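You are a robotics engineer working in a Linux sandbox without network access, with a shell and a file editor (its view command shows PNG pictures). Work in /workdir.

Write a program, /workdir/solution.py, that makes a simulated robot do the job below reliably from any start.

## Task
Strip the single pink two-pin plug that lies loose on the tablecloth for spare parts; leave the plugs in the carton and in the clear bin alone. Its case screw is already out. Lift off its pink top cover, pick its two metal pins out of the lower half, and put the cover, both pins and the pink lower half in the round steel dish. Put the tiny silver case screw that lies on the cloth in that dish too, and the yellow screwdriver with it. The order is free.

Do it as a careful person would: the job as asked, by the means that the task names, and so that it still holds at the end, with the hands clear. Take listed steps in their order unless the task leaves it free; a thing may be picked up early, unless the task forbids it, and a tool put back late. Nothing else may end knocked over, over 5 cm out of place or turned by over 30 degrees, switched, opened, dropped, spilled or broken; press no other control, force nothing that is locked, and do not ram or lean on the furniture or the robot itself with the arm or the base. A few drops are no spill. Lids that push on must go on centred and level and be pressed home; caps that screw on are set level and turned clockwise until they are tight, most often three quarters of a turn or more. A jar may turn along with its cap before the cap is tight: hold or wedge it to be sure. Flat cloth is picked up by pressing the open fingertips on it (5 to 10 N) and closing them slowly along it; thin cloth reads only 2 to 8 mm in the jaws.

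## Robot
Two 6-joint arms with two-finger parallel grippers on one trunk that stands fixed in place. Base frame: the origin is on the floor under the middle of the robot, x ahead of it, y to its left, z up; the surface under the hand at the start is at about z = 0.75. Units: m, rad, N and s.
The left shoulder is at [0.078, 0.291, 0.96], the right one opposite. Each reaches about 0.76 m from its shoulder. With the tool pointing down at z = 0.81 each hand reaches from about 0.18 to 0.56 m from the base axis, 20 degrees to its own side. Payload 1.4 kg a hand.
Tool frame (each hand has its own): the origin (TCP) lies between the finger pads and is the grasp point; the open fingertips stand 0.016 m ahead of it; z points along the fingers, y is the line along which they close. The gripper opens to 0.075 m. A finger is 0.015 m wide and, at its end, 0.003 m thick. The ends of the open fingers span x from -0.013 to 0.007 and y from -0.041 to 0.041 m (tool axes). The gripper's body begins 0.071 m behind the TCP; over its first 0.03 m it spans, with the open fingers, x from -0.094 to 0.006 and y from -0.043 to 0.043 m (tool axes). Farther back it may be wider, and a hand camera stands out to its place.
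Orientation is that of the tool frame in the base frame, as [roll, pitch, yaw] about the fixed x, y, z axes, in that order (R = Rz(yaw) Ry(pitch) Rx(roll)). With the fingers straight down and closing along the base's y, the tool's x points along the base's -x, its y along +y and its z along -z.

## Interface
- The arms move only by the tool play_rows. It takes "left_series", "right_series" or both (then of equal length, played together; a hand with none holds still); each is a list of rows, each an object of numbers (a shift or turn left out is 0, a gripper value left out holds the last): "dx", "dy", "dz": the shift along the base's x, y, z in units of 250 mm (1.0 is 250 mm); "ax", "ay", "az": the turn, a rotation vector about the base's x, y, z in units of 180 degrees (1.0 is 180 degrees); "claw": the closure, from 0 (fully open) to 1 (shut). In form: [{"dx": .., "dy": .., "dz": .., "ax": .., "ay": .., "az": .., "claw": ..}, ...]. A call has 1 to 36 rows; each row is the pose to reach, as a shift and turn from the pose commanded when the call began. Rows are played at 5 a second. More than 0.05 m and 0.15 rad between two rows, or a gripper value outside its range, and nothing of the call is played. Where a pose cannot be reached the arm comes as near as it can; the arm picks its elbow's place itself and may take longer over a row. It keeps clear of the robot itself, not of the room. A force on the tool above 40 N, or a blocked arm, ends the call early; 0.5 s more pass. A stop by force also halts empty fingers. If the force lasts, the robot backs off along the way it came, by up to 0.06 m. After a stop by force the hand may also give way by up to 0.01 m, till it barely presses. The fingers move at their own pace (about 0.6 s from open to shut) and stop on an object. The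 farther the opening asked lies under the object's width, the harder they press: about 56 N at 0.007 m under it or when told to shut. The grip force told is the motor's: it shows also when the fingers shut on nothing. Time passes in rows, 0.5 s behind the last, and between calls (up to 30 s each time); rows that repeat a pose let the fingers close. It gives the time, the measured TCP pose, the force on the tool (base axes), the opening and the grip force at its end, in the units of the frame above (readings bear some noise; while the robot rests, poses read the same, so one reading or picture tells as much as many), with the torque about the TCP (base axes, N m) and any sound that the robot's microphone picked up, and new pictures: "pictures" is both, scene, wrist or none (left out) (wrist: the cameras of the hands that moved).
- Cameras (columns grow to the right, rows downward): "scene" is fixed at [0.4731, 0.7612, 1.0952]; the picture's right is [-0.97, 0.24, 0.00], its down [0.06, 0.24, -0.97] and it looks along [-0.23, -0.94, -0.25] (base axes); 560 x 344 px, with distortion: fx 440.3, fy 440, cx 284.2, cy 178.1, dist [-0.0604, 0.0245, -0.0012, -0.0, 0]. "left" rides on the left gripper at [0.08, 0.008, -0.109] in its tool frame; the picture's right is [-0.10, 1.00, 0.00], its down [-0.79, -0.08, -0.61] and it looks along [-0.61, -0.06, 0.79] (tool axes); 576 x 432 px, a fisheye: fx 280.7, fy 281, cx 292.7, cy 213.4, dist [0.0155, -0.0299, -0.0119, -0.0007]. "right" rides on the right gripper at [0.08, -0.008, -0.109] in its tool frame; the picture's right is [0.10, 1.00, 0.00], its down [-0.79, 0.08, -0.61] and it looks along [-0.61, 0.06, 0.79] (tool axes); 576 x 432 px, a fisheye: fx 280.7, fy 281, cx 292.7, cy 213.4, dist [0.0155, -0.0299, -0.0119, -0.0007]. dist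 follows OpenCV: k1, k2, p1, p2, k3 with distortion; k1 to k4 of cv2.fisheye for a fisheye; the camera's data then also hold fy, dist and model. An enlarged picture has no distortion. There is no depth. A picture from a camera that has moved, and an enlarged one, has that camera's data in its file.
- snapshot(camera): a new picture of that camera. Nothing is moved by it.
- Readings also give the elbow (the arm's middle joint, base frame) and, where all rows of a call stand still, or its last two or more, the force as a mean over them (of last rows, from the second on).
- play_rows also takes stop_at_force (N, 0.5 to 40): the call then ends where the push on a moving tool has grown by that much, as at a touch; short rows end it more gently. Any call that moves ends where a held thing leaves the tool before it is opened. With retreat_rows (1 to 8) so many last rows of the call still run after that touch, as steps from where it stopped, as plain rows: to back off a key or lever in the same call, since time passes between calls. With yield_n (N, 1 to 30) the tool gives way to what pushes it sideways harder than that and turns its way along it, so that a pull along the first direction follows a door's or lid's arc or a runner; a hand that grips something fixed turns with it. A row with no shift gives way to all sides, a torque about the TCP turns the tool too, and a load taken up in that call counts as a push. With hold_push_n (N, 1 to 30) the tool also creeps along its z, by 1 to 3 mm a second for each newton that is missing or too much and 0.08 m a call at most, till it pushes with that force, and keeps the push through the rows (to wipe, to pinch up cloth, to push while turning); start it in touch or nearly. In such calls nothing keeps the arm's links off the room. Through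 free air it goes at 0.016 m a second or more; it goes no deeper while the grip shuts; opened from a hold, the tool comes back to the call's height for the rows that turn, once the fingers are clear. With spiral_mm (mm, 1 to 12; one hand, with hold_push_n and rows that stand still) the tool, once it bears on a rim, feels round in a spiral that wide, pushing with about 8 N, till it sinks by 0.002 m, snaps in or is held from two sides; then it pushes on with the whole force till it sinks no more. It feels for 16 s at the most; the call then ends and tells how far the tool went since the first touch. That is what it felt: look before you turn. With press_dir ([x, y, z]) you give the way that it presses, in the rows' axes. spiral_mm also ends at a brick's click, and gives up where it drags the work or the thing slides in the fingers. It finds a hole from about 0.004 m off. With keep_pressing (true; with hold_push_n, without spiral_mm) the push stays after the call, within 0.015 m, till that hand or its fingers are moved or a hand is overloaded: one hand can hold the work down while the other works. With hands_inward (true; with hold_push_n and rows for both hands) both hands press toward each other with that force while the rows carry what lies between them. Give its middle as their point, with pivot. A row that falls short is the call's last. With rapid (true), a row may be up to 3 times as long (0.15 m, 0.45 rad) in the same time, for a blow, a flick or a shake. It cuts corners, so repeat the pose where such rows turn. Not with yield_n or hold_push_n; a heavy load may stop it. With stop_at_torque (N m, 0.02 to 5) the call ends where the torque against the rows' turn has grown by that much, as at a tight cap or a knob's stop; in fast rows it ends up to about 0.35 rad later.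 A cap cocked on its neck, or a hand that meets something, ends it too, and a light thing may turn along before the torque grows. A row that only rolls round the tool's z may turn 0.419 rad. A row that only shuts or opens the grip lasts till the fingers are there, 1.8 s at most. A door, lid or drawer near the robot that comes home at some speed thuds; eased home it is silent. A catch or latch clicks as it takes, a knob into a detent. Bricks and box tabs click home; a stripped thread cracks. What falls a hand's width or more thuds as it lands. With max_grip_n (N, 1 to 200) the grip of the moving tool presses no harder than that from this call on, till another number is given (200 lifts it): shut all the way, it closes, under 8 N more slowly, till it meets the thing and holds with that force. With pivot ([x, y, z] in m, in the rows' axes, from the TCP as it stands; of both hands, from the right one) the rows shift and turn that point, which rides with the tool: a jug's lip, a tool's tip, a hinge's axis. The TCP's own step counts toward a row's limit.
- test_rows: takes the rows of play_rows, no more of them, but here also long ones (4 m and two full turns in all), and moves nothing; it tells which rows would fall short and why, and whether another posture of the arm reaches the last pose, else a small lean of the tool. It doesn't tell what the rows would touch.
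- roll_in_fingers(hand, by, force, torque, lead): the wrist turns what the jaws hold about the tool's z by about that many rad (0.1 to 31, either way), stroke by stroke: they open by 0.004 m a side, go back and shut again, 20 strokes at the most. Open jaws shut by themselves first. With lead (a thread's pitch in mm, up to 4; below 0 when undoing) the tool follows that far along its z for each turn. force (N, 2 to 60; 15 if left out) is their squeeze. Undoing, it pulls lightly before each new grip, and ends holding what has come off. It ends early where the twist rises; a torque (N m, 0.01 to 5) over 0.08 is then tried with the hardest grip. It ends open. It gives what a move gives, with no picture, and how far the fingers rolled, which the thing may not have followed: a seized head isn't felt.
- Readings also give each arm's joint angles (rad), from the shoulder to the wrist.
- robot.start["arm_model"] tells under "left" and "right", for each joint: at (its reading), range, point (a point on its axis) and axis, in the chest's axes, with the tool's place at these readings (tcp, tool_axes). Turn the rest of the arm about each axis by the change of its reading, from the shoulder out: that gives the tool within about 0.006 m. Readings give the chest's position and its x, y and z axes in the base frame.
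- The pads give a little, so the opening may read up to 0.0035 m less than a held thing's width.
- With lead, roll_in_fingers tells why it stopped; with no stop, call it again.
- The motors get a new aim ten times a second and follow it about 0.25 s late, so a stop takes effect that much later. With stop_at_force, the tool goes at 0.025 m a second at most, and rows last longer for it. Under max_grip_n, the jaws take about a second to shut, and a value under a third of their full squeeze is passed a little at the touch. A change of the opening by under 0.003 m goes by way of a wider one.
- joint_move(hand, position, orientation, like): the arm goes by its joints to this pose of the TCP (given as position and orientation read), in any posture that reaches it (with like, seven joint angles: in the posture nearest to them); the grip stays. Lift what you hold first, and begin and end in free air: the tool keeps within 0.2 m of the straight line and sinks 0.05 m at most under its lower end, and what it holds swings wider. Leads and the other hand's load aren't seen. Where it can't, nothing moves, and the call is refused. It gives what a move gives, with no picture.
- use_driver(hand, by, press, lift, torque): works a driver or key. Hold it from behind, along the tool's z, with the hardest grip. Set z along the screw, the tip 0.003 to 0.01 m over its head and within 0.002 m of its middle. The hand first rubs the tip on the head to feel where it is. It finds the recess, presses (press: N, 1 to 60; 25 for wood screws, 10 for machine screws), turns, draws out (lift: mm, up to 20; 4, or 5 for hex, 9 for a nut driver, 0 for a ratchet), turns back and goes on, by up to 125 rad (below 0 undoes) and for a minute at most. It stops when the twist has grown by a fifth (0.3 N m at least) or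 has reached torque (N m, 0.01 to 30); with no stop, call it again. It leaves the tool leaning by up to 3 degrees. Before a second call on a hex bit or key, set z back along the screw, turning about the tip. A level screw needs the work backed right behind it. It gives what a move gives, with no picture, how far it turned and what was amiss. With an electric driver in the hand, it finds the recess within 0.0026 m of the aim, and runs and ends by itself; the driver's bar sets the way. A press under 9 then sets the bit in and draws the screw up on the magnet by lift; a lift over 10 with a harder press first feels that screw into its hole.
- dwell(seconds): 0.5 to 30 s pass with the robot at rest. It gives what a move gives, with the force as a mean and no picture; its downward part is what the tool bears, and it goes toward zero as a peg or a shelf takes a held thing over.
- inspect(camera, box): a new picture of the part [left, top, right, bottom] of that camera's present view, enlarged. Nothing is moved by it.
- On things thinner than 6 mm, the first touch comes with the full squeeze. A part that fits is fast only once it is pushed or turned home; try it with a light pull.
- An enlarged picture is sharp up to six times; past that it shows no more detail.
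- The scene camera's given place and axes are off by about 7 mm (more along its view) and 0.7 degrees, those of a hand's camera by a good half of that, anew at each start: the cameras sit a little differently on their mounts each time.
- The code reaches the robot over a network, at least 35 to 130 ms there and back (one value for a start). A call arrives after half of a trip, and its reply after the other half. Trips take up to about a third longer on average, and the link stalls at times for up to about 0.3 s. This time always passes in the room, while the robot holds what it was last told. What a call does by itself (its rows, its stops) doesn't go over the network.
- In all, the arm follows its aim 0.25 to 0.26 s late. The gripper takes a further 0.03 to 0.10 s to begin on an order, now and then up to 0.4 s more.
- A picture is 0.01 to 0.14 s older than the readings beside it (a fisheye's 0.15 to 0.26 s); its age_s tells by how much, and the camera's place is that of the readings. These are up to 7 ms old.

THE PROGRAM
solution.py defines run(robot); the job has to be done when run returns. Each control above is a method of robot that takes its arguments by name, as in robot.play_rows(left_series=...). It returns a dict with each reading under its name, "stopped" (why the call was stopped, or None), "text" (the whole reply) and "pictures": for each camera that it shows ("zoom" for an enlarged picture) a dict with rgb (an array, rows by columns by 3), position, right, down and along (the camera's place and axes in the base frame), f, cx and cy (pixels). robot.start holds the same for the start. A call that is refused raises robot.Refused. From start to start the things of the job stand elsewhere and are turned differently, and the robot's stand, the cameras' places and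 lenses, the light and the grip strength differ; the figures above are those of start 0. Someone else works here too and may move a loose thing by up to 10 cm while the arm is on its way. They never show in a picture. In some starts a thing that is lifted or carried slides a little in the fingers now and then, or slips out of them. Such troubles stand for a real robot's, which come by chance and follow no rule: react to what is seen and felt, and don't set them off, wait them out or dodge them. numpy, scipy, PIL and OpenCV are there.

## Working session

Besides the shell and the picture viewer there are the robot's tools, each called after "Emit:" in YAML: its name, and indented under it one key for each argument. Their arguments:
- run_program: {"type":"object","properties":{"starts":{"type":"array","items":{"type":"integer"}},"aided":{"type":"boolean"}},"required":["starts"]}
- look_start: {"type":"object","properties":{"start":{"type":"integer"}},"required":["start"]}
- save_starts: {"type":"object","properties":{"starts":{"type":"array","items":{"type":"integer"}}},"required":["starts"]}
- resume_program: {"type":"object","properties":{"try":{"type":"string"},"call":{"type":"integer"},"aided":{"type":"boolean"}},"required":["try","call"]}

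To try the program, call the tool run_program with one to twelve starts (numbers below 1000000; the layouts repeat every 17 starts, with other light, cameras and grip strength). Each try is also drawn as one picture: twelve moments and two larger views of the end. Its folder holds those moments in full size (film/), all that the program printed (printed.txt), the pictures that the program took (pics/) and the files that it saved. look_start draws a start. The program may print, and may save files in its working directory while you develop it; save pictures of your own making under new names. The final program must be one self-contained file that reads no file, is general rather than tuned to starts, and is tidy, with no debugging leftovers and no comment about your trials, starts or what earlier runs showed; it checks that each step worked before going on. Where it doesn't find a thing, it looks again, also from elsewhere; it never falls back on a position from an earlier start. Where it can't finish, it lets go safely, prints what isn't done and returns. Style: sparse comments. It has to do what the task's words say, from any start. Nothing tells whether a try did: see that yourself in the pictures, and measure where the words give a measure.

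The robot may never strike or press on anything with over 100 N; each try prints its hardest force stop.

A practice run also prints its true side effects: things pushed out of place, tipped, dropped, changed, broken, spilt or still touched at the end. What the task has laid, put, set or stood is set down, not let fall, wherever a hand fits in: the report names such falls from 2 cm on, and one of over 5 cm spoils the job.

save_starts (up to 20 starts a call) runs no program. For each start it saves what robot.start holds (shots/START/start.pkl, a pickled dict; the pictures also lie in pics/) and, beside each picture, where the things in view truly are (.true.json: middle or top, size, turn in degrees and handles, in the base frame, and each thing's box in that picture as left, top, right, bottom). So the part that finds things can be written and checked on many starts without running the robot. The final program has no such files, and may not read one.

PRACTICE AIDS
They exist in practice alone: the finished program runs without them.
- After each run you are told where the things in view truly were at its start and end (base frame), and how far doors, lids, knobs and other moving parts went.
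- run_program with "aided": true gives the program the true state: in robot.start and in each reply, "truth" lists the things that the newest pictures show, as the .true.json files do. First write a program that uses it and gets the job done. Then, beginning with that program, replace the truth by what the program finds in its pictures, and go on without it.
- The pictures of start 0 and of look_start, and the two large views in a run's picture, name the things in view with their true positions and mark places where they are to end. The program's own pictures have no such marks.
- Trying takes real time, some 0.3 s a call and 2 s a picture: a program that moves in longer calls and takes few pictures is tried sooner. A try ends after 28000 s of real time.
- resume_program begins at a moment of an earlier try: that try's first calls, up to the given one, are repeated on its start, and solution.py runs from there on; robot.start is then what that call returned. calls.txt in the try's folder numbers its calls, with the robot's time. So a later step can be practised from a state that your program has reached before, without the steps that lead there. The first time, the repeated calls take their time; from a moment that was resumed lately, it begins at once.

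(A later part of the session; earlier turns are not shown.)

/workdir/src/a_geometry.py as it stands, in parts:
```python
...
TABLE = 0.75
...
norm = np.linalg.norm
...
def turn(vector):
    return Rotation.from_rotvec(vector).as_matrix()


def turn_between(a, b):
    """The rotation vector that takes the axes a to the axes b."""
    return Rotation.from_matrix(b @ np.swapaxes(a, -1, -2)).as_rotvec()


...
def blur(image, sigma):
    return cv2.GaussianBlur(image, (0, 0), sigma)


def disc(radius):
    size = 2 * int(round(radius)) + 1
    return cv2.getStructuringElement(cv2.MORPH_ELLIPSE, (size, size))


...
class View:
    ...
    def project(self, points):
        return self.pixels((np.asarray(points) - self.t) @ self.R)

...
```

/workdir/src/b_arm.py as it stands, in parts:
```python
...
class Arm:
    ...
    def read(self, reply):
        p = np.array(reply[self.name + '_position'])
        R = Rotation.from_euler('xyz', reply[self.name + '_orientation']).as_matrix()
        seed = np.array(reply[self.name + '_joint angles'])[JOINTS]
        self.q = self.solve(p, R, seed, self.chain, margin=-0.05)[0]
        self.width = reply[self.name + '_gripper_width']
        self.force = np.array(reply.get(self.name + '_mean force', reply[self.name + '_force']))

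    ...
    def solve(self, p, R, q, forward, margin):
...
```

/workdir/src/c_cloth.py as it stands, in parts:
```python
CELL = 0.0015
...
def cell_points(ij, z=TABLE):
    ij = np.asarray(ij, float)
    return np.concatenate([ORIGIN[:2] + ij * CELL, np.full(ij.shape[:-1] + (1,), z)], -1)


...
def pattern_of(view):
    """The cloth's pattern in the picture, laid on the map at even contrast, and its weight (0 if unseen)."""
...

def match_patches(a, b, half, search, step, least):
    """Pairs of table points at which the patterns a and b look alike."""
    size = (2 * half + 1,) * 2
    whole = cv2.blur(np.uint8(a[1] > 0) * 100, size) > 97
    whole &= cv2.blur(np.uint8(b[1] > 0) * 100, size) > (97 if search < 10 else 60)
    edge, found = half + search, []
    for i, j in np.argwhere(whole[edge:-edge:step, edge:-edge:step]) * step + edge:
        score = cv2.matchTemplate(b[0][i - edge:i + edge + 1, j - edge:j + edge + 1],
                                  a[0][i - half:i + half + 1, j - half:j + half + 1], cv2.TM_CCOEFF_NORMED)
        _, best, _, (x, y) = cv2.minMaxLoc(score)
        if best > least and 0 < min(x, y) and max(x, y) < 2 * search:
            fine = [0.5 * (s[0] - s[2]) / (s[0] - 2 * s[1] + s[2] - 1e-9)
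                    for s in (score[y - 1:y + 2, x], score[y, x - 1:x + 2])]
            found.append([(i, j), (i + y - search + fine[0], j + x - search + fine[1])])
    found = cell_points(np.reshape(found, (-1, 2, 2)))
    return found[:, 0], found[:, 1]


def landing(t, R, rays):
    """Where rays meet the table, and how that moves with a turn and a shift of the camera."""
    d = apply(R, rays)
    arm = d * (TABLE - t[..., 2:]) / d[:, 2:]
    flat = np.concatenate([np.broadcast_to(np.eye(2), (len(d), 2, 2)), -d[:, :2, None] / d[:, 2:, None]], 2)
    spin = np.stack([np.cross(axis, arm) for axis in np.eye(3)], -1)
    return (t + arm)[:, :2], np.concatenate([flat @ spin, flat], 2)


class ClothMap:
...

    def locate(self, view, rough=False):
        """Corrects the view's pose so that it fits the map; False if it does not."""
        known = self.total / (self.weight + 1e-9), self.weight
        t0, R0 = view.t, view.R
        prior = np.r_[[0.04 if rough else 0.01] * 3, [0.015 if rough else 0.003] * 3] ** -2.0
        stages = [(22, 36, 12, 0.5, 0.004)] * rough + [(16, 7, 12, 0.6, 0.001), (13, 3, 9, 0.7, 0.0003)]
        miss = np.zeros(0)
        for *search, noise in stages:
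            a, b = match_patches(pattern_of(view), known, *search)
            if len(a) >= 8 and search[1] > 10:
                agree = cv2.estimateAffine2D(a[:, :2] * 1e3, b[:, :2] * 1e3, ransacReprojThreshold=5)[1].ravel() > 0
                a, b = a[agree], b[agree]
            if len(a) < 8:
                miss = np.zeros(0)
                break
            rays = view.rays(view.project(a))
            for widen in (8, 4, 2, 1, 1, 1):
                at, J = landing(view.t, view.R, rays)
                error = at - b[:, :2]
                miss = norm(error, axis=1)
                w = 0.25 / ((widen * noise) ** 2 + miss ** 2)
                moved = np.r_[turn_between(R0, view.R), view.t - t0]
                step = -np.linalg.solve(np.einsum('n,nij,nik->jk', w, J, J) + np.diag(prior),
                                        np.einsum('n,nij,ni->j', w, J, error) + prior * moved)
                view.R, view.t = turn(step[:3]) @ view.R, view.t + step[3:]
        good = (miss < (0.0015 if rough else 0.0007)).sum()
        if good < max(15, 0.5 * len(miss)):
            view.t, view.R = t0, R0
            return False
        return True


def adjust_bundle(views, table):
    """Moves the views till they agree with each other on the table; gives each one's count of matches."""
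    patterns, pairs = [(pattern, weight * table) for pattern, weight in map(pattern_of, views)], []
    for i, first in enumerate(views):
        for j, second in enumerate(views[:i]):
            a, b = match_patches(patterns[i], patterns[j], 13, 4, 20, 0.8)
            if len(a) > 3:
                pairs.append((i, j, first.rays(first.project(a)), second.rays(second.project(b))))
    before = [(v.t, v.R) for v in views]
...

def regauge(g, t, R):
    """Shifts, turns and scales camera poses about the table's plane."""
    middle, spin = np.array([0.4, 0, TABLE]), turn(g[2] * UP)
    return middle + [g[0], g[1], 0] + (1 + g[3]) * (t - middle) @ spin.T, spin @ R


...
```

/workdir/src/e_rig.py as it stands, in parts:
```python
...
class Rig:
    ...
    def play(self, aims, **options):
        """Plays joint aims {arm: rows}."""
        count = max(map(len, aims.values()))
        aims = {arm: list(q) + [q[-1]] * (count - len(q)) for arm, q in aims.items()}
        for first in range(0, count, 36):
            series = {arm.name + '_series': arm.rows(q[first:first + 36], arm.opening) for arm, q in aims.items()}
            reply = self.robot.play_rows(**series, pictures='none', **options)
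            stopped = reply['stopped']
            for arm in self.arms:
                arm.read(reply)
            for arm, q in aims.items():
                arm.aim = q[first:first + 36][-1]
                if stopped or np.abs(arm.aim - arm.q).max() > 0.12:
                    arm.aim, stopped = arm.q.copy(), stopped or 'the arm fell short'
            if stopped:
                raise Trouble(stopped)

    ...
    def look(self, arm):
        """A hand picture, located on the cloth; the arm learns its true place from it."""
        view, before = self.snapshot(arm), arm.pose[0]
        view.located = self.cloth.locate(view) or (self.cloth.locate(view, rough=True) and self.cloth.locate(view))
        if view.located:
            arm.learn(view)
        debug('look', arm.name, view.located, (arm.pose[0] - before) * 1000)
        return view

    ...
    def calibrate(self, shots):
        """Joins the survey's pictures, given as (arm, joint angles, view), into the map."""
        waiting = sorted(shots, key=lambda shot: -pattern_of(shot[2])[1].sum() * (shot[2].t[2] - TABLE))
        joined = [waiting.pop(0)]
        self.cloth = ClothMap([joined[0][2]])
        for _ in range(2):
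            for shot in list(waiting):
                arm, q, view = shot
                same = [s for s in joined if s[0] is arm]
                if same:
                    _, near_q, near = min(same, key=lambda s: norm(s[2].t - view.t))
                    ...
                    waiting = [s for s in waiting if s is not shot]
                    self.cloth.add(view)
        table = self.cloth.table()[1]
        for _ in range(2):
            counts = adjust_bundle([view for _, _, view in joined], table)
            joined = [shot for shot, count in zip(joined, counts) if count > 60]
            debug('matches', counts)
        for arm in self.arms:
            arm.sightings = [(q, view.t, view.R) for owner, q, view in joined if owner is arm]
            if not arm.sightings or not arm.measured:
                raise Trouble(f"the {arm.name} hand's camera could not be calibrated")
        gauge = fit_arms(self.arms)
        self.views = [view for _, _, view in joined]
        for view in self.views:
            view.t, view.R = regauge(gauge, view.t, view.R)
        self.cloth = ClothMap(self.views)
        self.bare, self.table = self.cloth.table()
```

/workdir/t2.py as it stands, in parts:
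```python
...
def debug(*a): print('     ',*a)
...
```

View /workdir/pics/a.png

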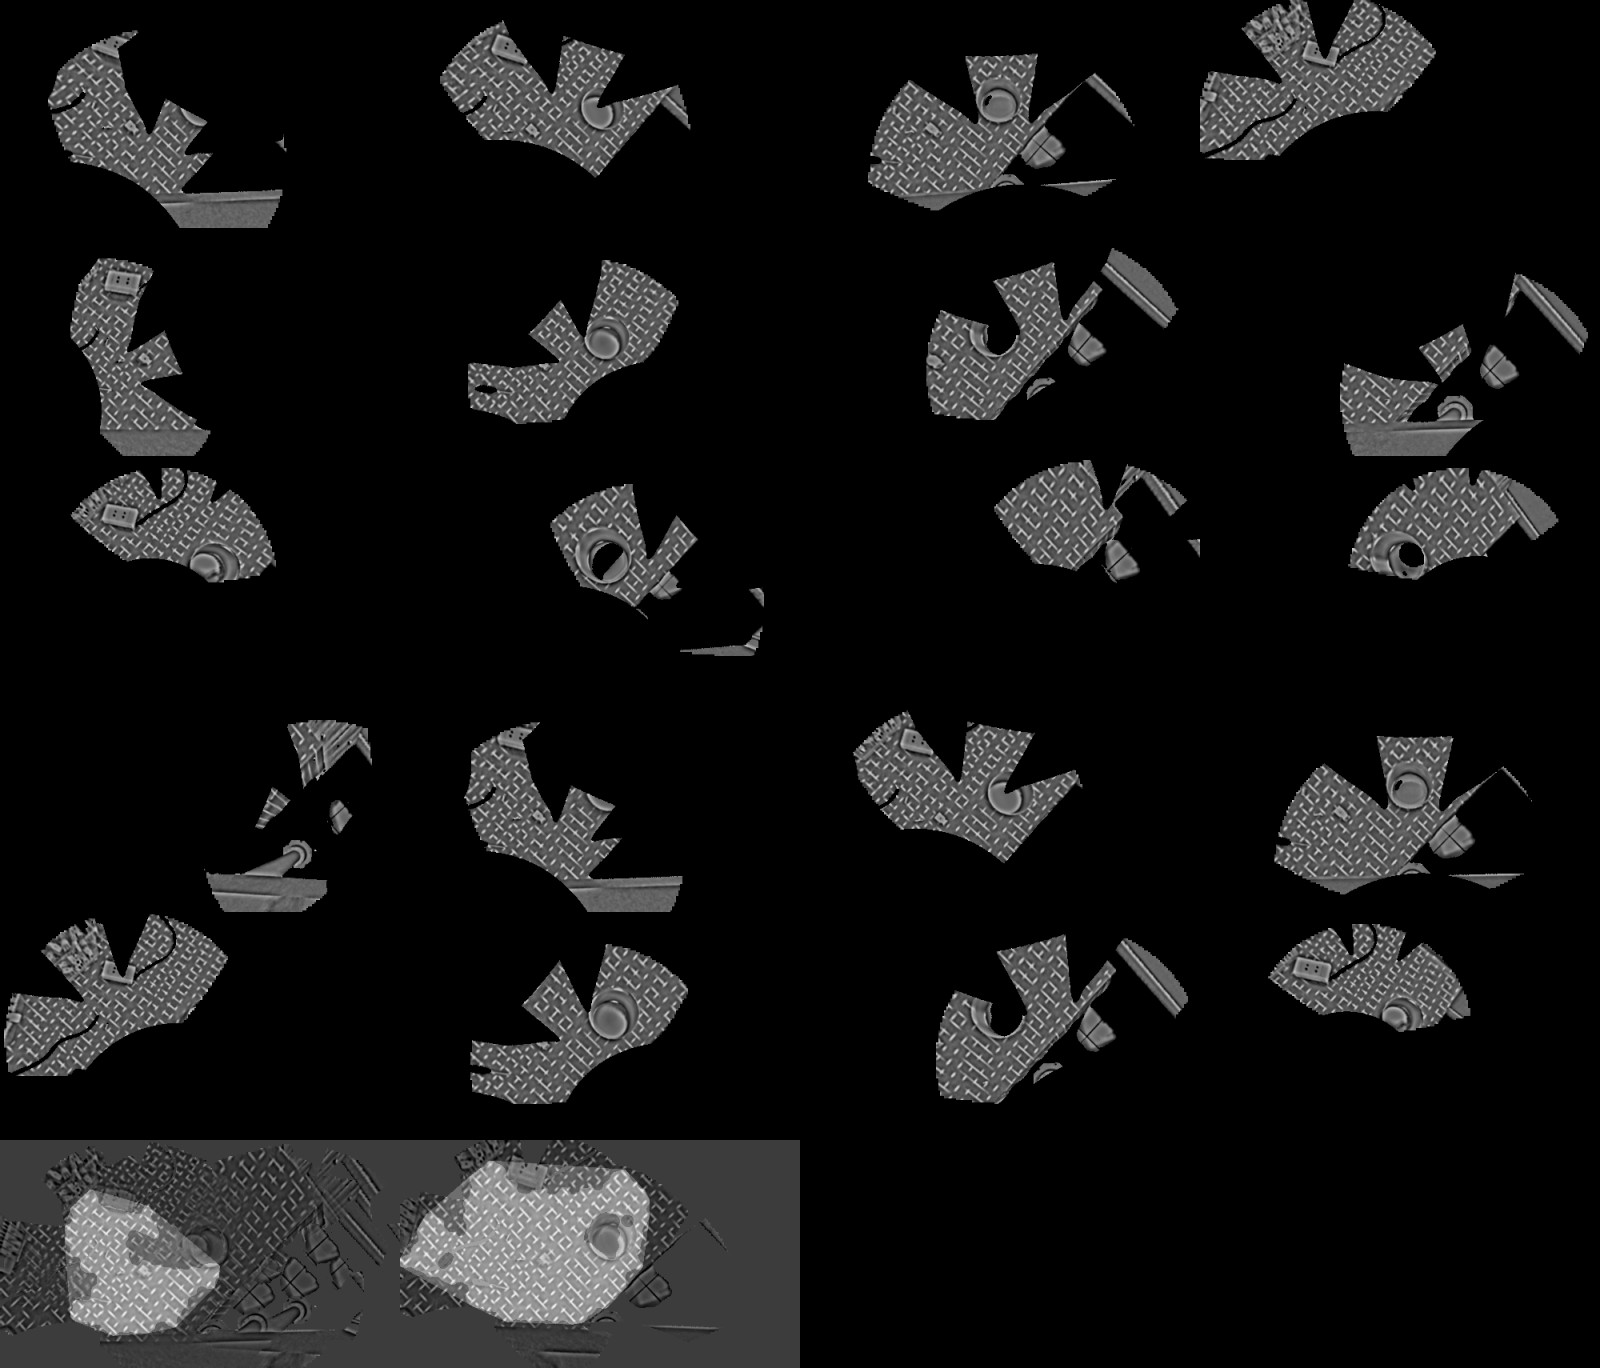

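```bash
cd /workdir && python3 - <<'E'
s=open('src/c_cloth.py').read()
a=s.index('def match_patches'); b=s.index('def landing')
s=s[:a]+'''def features_of(pattern, weight):
    image, mask = np.uint8(pattern * 50 + 128), cv2.erode(np.uint8(weight > 0), disc(5))
    marks, looks = cv2.SIFT_create(2000).detectAndCompute(image, mask)
    return np.reshape([mark.pt[::-1] for mark in marks], (-1, 2)), looks


def match_features(a, b):
    """Pairs of table points with like features in a and b, where the two may be centimetres apart."""
    none = np.zeros((2, 0, 3))
    if min(len(a[0]), len(b[0])) < 10:
        return none
    near = norm(a[0][:, None] - b[0], axis=2) < 0.1 / CELL
    unlike = np.where(near, (a[1] ** 2).sum(1)[:, None] + (b[1] ** 2).sum(1) - 2 * a[1] @ b[1].T, np.inf)
    least, second = np.partition(unlike, 1, axis=1)[:, :2].T
    good = (least < 0.6 * second) & (least <= unlike.min(0)[unlike.argmin(1)])
    if good.sum() < 12:
        return none
    first, other = a[0][good], b[0][unlike.argmin(1)[good]]
    agree = cv2.findHomography(first, other, cv2.RANSAC, 1.5)[1].ravel() > 0
    return cell_points([first[agree], other[agree]]) if agree.sum() >= 12 else none


def match_patches(a, b, search, step, least):
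    """Pairs of nearby table points at which the patterns a and b look alike."""
    half = 13
    whole = cv2.blur(np.uint8((a[1] > 0) & (b[1] > 0)) * 100, (2 * half + 1,) * 2) > 97
    edge, found = half + search, []
    for i, j in np.argwhere(whole[edge:-edge:step, edge:-edge:step]) * step + edge:
        score = cv2.matchTemplate(b[0][i - edge:i + edge + 1, j - edge:j + edge + 1],
                                  a[0][i - half:i + half + 1, j - half:j + half + 1], cv2.TM_CCOEFF_NORMED)
        _, best, _, (x, y) = cv2.minMaxLoc(score)
        if best > least and 0 < min(x, y) and max(x, y) < 2 * search:
            fine = [0.5 * (s[0] - s[2]) / (s[0] - 2 * s[1] + s[2] - 1e-9)
                    for s in (score[y - 1:y + 2, x], score[y, x - 1:x + 2])]
            found.append([(i, j), (i + y - search + fine[0], j + x - search + fine[1])])
    return np.swapaxes(cell_points(np.reshape(found, (-1, 2, 2))), 0, 1)


'''+s[b:]
a=s.index('    def locate'); b=s.index('def regauge')
s=s[:a]+'''    def locate(self, view, rough=False):
        """Corrects the view's pose so that it fits the map; False if it does not."""
        known = self.total / (self.weight + 1e-9), self.weight
        t0, R0 = view.t, view.R
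        prior = np.r_[[0.04 if rough else 0.01] * 3, [0.015 if rough else 0.003] * 3] ** -2.0
        stages = [(lambda seen: match_features(features_of(*seen), features_of(*known)), 0.002),
                  (lambda seen: match_patches(seen, known, 6, 14, 0.6), 0.001),
                  (lambda seen: match_patches(seen, known, 3, 9, 0.7), 0.0003)]
        for match, noise in stages[not rough:]:
            a, b = match(pattern_of(view))
            miss = np.zeros(0)
            if len(a) < 8:
                break
            rays = view.rays(view.project(a))
            for widen in (8, 4, 2, 1, 1, 1):
                at, J = landing(view.t, view.R, rays)
                error = at - b[:, :2]
                miss = norm(error, axis=1)
                w = 0.25 / ((widen * noise) ** 2 + miss ** 2)
                moved = np.r_[turn_between(R0, view.R), view.t - t0]
                step = -np.linalg.solve(np.einsum('n,nij,nik->jk', w, J, J) + np.diag(prior),
                                        np.einsum('n,nij,ni->j', w, J, error) + prior * moved)
                view.R, view.t = turn(step[:3]) @ view.R, view.t + step[3:]
        if (miss < 0.0007).sum() < max(15, 0.5 * len(miss)):
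            view.t, view.R = t0, R0
            return False
        return True


def adjust_bundle(views, marks, match, noise):
    """Moves the views till their matched marks agree; gives each one's count of matches that do."""
    pairs = []
    for i, first in enumerate(views):
        for j, second in enumerate(views[:i]):
            a, b = match(marks[i], marks[j])
            if len(a) > 3:
                pairs.append((i, j, first.rays(first.project(a)), second.rays(second.project(b))))
    before = [(v.t, v.R) for v in views]
    n, prior = len(views), np.repeat((0.05, 0.02), 3) ** -2.0
    for widen in (16, 8, 4, 2, 1, 1, 1, 1, 1):
        H, g, shrink, counts = np.kron(np.eye(n), np.diag(prior)), np.zeros((n, 6)), np.zeros(n), np.zeros(n)
        for i, j, rays_i, rays_j in pairs:
            a, Ja = landing(views[i].t, views[i].R, rays_i)
            b, Jb = landing(views[j].t, views[j].R, rays_j)
            miss2 = ((a - b) ** 2).sum(1)
            w = 0.25 / ((widen * noise) ** 2 + miss2)
            J, index = np.concatenate([Ja, -Jb], 2), np.r_[6 * i:6 * i + 6, 6 * j:6 * j + 6]
            H[np.ix_(index, index)] += np.einsum('n,nij,nik->jk', w, J, J)
            g.ravel()[index] += np.einsum('n,nij,ni->j', w, J, a - b)
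            shrink[[i, j]] += w @ miss2 / (views[i].t[2] + views[j].t[2] - 2 * TABLE)
            counts[[i, j]] += (miss2 < (2.5 * noise) ** 2).sum()
        # A smaller map has smaller misses; that must not count as a better fit.
        g[:, 5] -= shrink
        g += prior * [np.r_[turn_between(R, v.R), v.t - t] for v, (t, R) in zip(views, before)]
        for v, step in zip(views, -np.linalg.solve(H, g.ravel()).reshape(n, 6)):
            v.R, v.t = turn(step[:3]) @ v.R, v.t + step[3:]
    return counts


'''+s[b:]
open('src/c_cloth.py','w').write(s)
s=open('src/e_rig.py').read()
a=s.index("        waiting = sorted"); b=s.index("        for arm in self.arms:\n            arm.sightings")
s=s[:a]+'''        views = [view for _, _, view in shots]
        for _ in range(2):
            counts = adjust_bundle(views, [features_of(*pattern_of(view)) for view in views], match_features, 0.001)
            debug('features', counts)
        views = [view for view, count in zip(views, counts) if count > 30]
        for _ in range(2):
            table = ClothMap(views).table()[1]
            marks = [(pattern, weight * table) for pattern, weight in map(pattern_of, views)]
            counts = adjust_bundle(views, marks, lambda a, b: match_patches(a, b, 4, 20, 0.8), 0.0003)
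            views = [view for view, count in zip(views, counts) if count > 50]
            debug('matches', counts)
'''+s[b:]
s=s.replace("for owner, q, view in joined if owner is arm]","for owner, q, view in shots if owner is arm and view in views]")
s=s.replace("self.views = [view for _, _, view in joined]","self.views = views")
s=s.replace("self.cloth.locate(view) or (self.cloth.locate(view, rough=True) and self.cloth.locate(view))","self.cloth.locate(view) or self.cloth.locate(view, rough=True)")
open('src/e_rig.py','w').write(s)
E
python3 t2.py runs/006_start7 runs/006_start0 runs/006_start3 runs/006_start10 | grep -v "look\|fingers"
```

```text
      features [1757. 1771. 1787.  516. 1586.    0. 1113.  692. 1506.  916. 1135.  613. 1557. 1363.]
      features [2213. 2290. 2340.  742. 2231.    0. 1488.  908. 1929. 1231. 1483.  921. 1989. 1903.]
      matches [650. 640. 665. 205. 636. 440. 299. 500. 364. 395. 264. 511. 525.]
      matches [651. 639. 666. 206. 635. 438. 300. 501. 365. 394. 264. 510. 525.]
runs/006_start7 joined 13 time 29.1
   left 7 rms mm [0.38 0.59 0.26] deg [0.02 0.06 0.09] tip [ 1.2   0.22 13.01]
   right 6 rms mm [0.24 0.54 0.35] deg [0.05 0.04 0.11] tip [ 0.74  0.23 15.46]
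      features [2494. 3024. 2358. 1614. 1813.  970. 1351. 1493. 1572. 1698.  848. 1746. 1685. 2762.]
      features [2632. 3425. 2559. 1898. 2045. 1136. 1493. 1551. 1651. 1793.  863. 1889. 1842. 3029.]
      matches [ 990. 1122.  846.  628.  621.  345.  443.  463.  463.  454.  337.  581.  657.  882.]
      matches [ 994. 1121.  843.  627.  621.  346.  443.  463.  463.  455.  337.  583.  656.  882.]
runs/006_start0 joined 14 time 31.5
   left 7 rms mm [0.38 0.65 0.17] deg [0.06 0.1  0.14] tip [ 0.01 -0.51 14.34]
   right 7 rms mm [0.15 0.19 0.28] deg [0.06 0.06 0.11] tip [ 0.17 -1.22 14.58]
      features [2112. 2602. 2073. 1062. 1716.  813. 1667. 1727. 1626. 1910.  732. 1635. 1186. 2393.]
      features [2241. 2693. 2221. 1299. 1765.  960. 1661. 1842. 1675. 2069.  855. 1731. 1274. 2614.]
      matches [ 850. 1000.  772.  438.  587.  318.  553.  597.  534.  606.  313.  572.  447.  831.]
      matches [ 856. 1000.  773.  438.  588.  318.  554.  598.  535.  609.  313.  571.  446.  831.]
runs/006_start3 joined 14 time 36.3
   left 7 rms mm [0.36 0.6  0.17] deg [0.05 0.1  0.1 ] tip [ 0.11 -0.09 15.26]
   right 7 rms mm [0.28 0.41 0.33] deg [0.1  0.08 0.16] tip [ 0.99 -0.1  13.46]
      features [2568. 2734. 2325. 1726. 1766.  947. 1264. 1648. 1385. 1796.  721. 1687. 1459. 2842.]
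      features [3172. 3175. 2821. 1873. 2254. 1036. 1608. 1907. 1610. 2171.  855. 1999. 1730. 3217.]
      matches [1115. 1126.  945.  644.  695.  309.  484.  568.  445.  581.  315.  611.  654.  954.]
      matches [1115. 1120.  943.  644.  697.  309.  483.  568.  445.  580.  315.  606.  656.  953.]
runs/006_start10 joined 14 time 37.9
   left 7 rms mm [0.38 0.78 0.19] deg [0.06 0.07 0.14] tip [-0.46 -0.51 14.28]
   right 7 rms mm [0.21 0.35 0.25] deg [0.08 0.07 0.17] tip [-0.47 -0.3  14.92]
```

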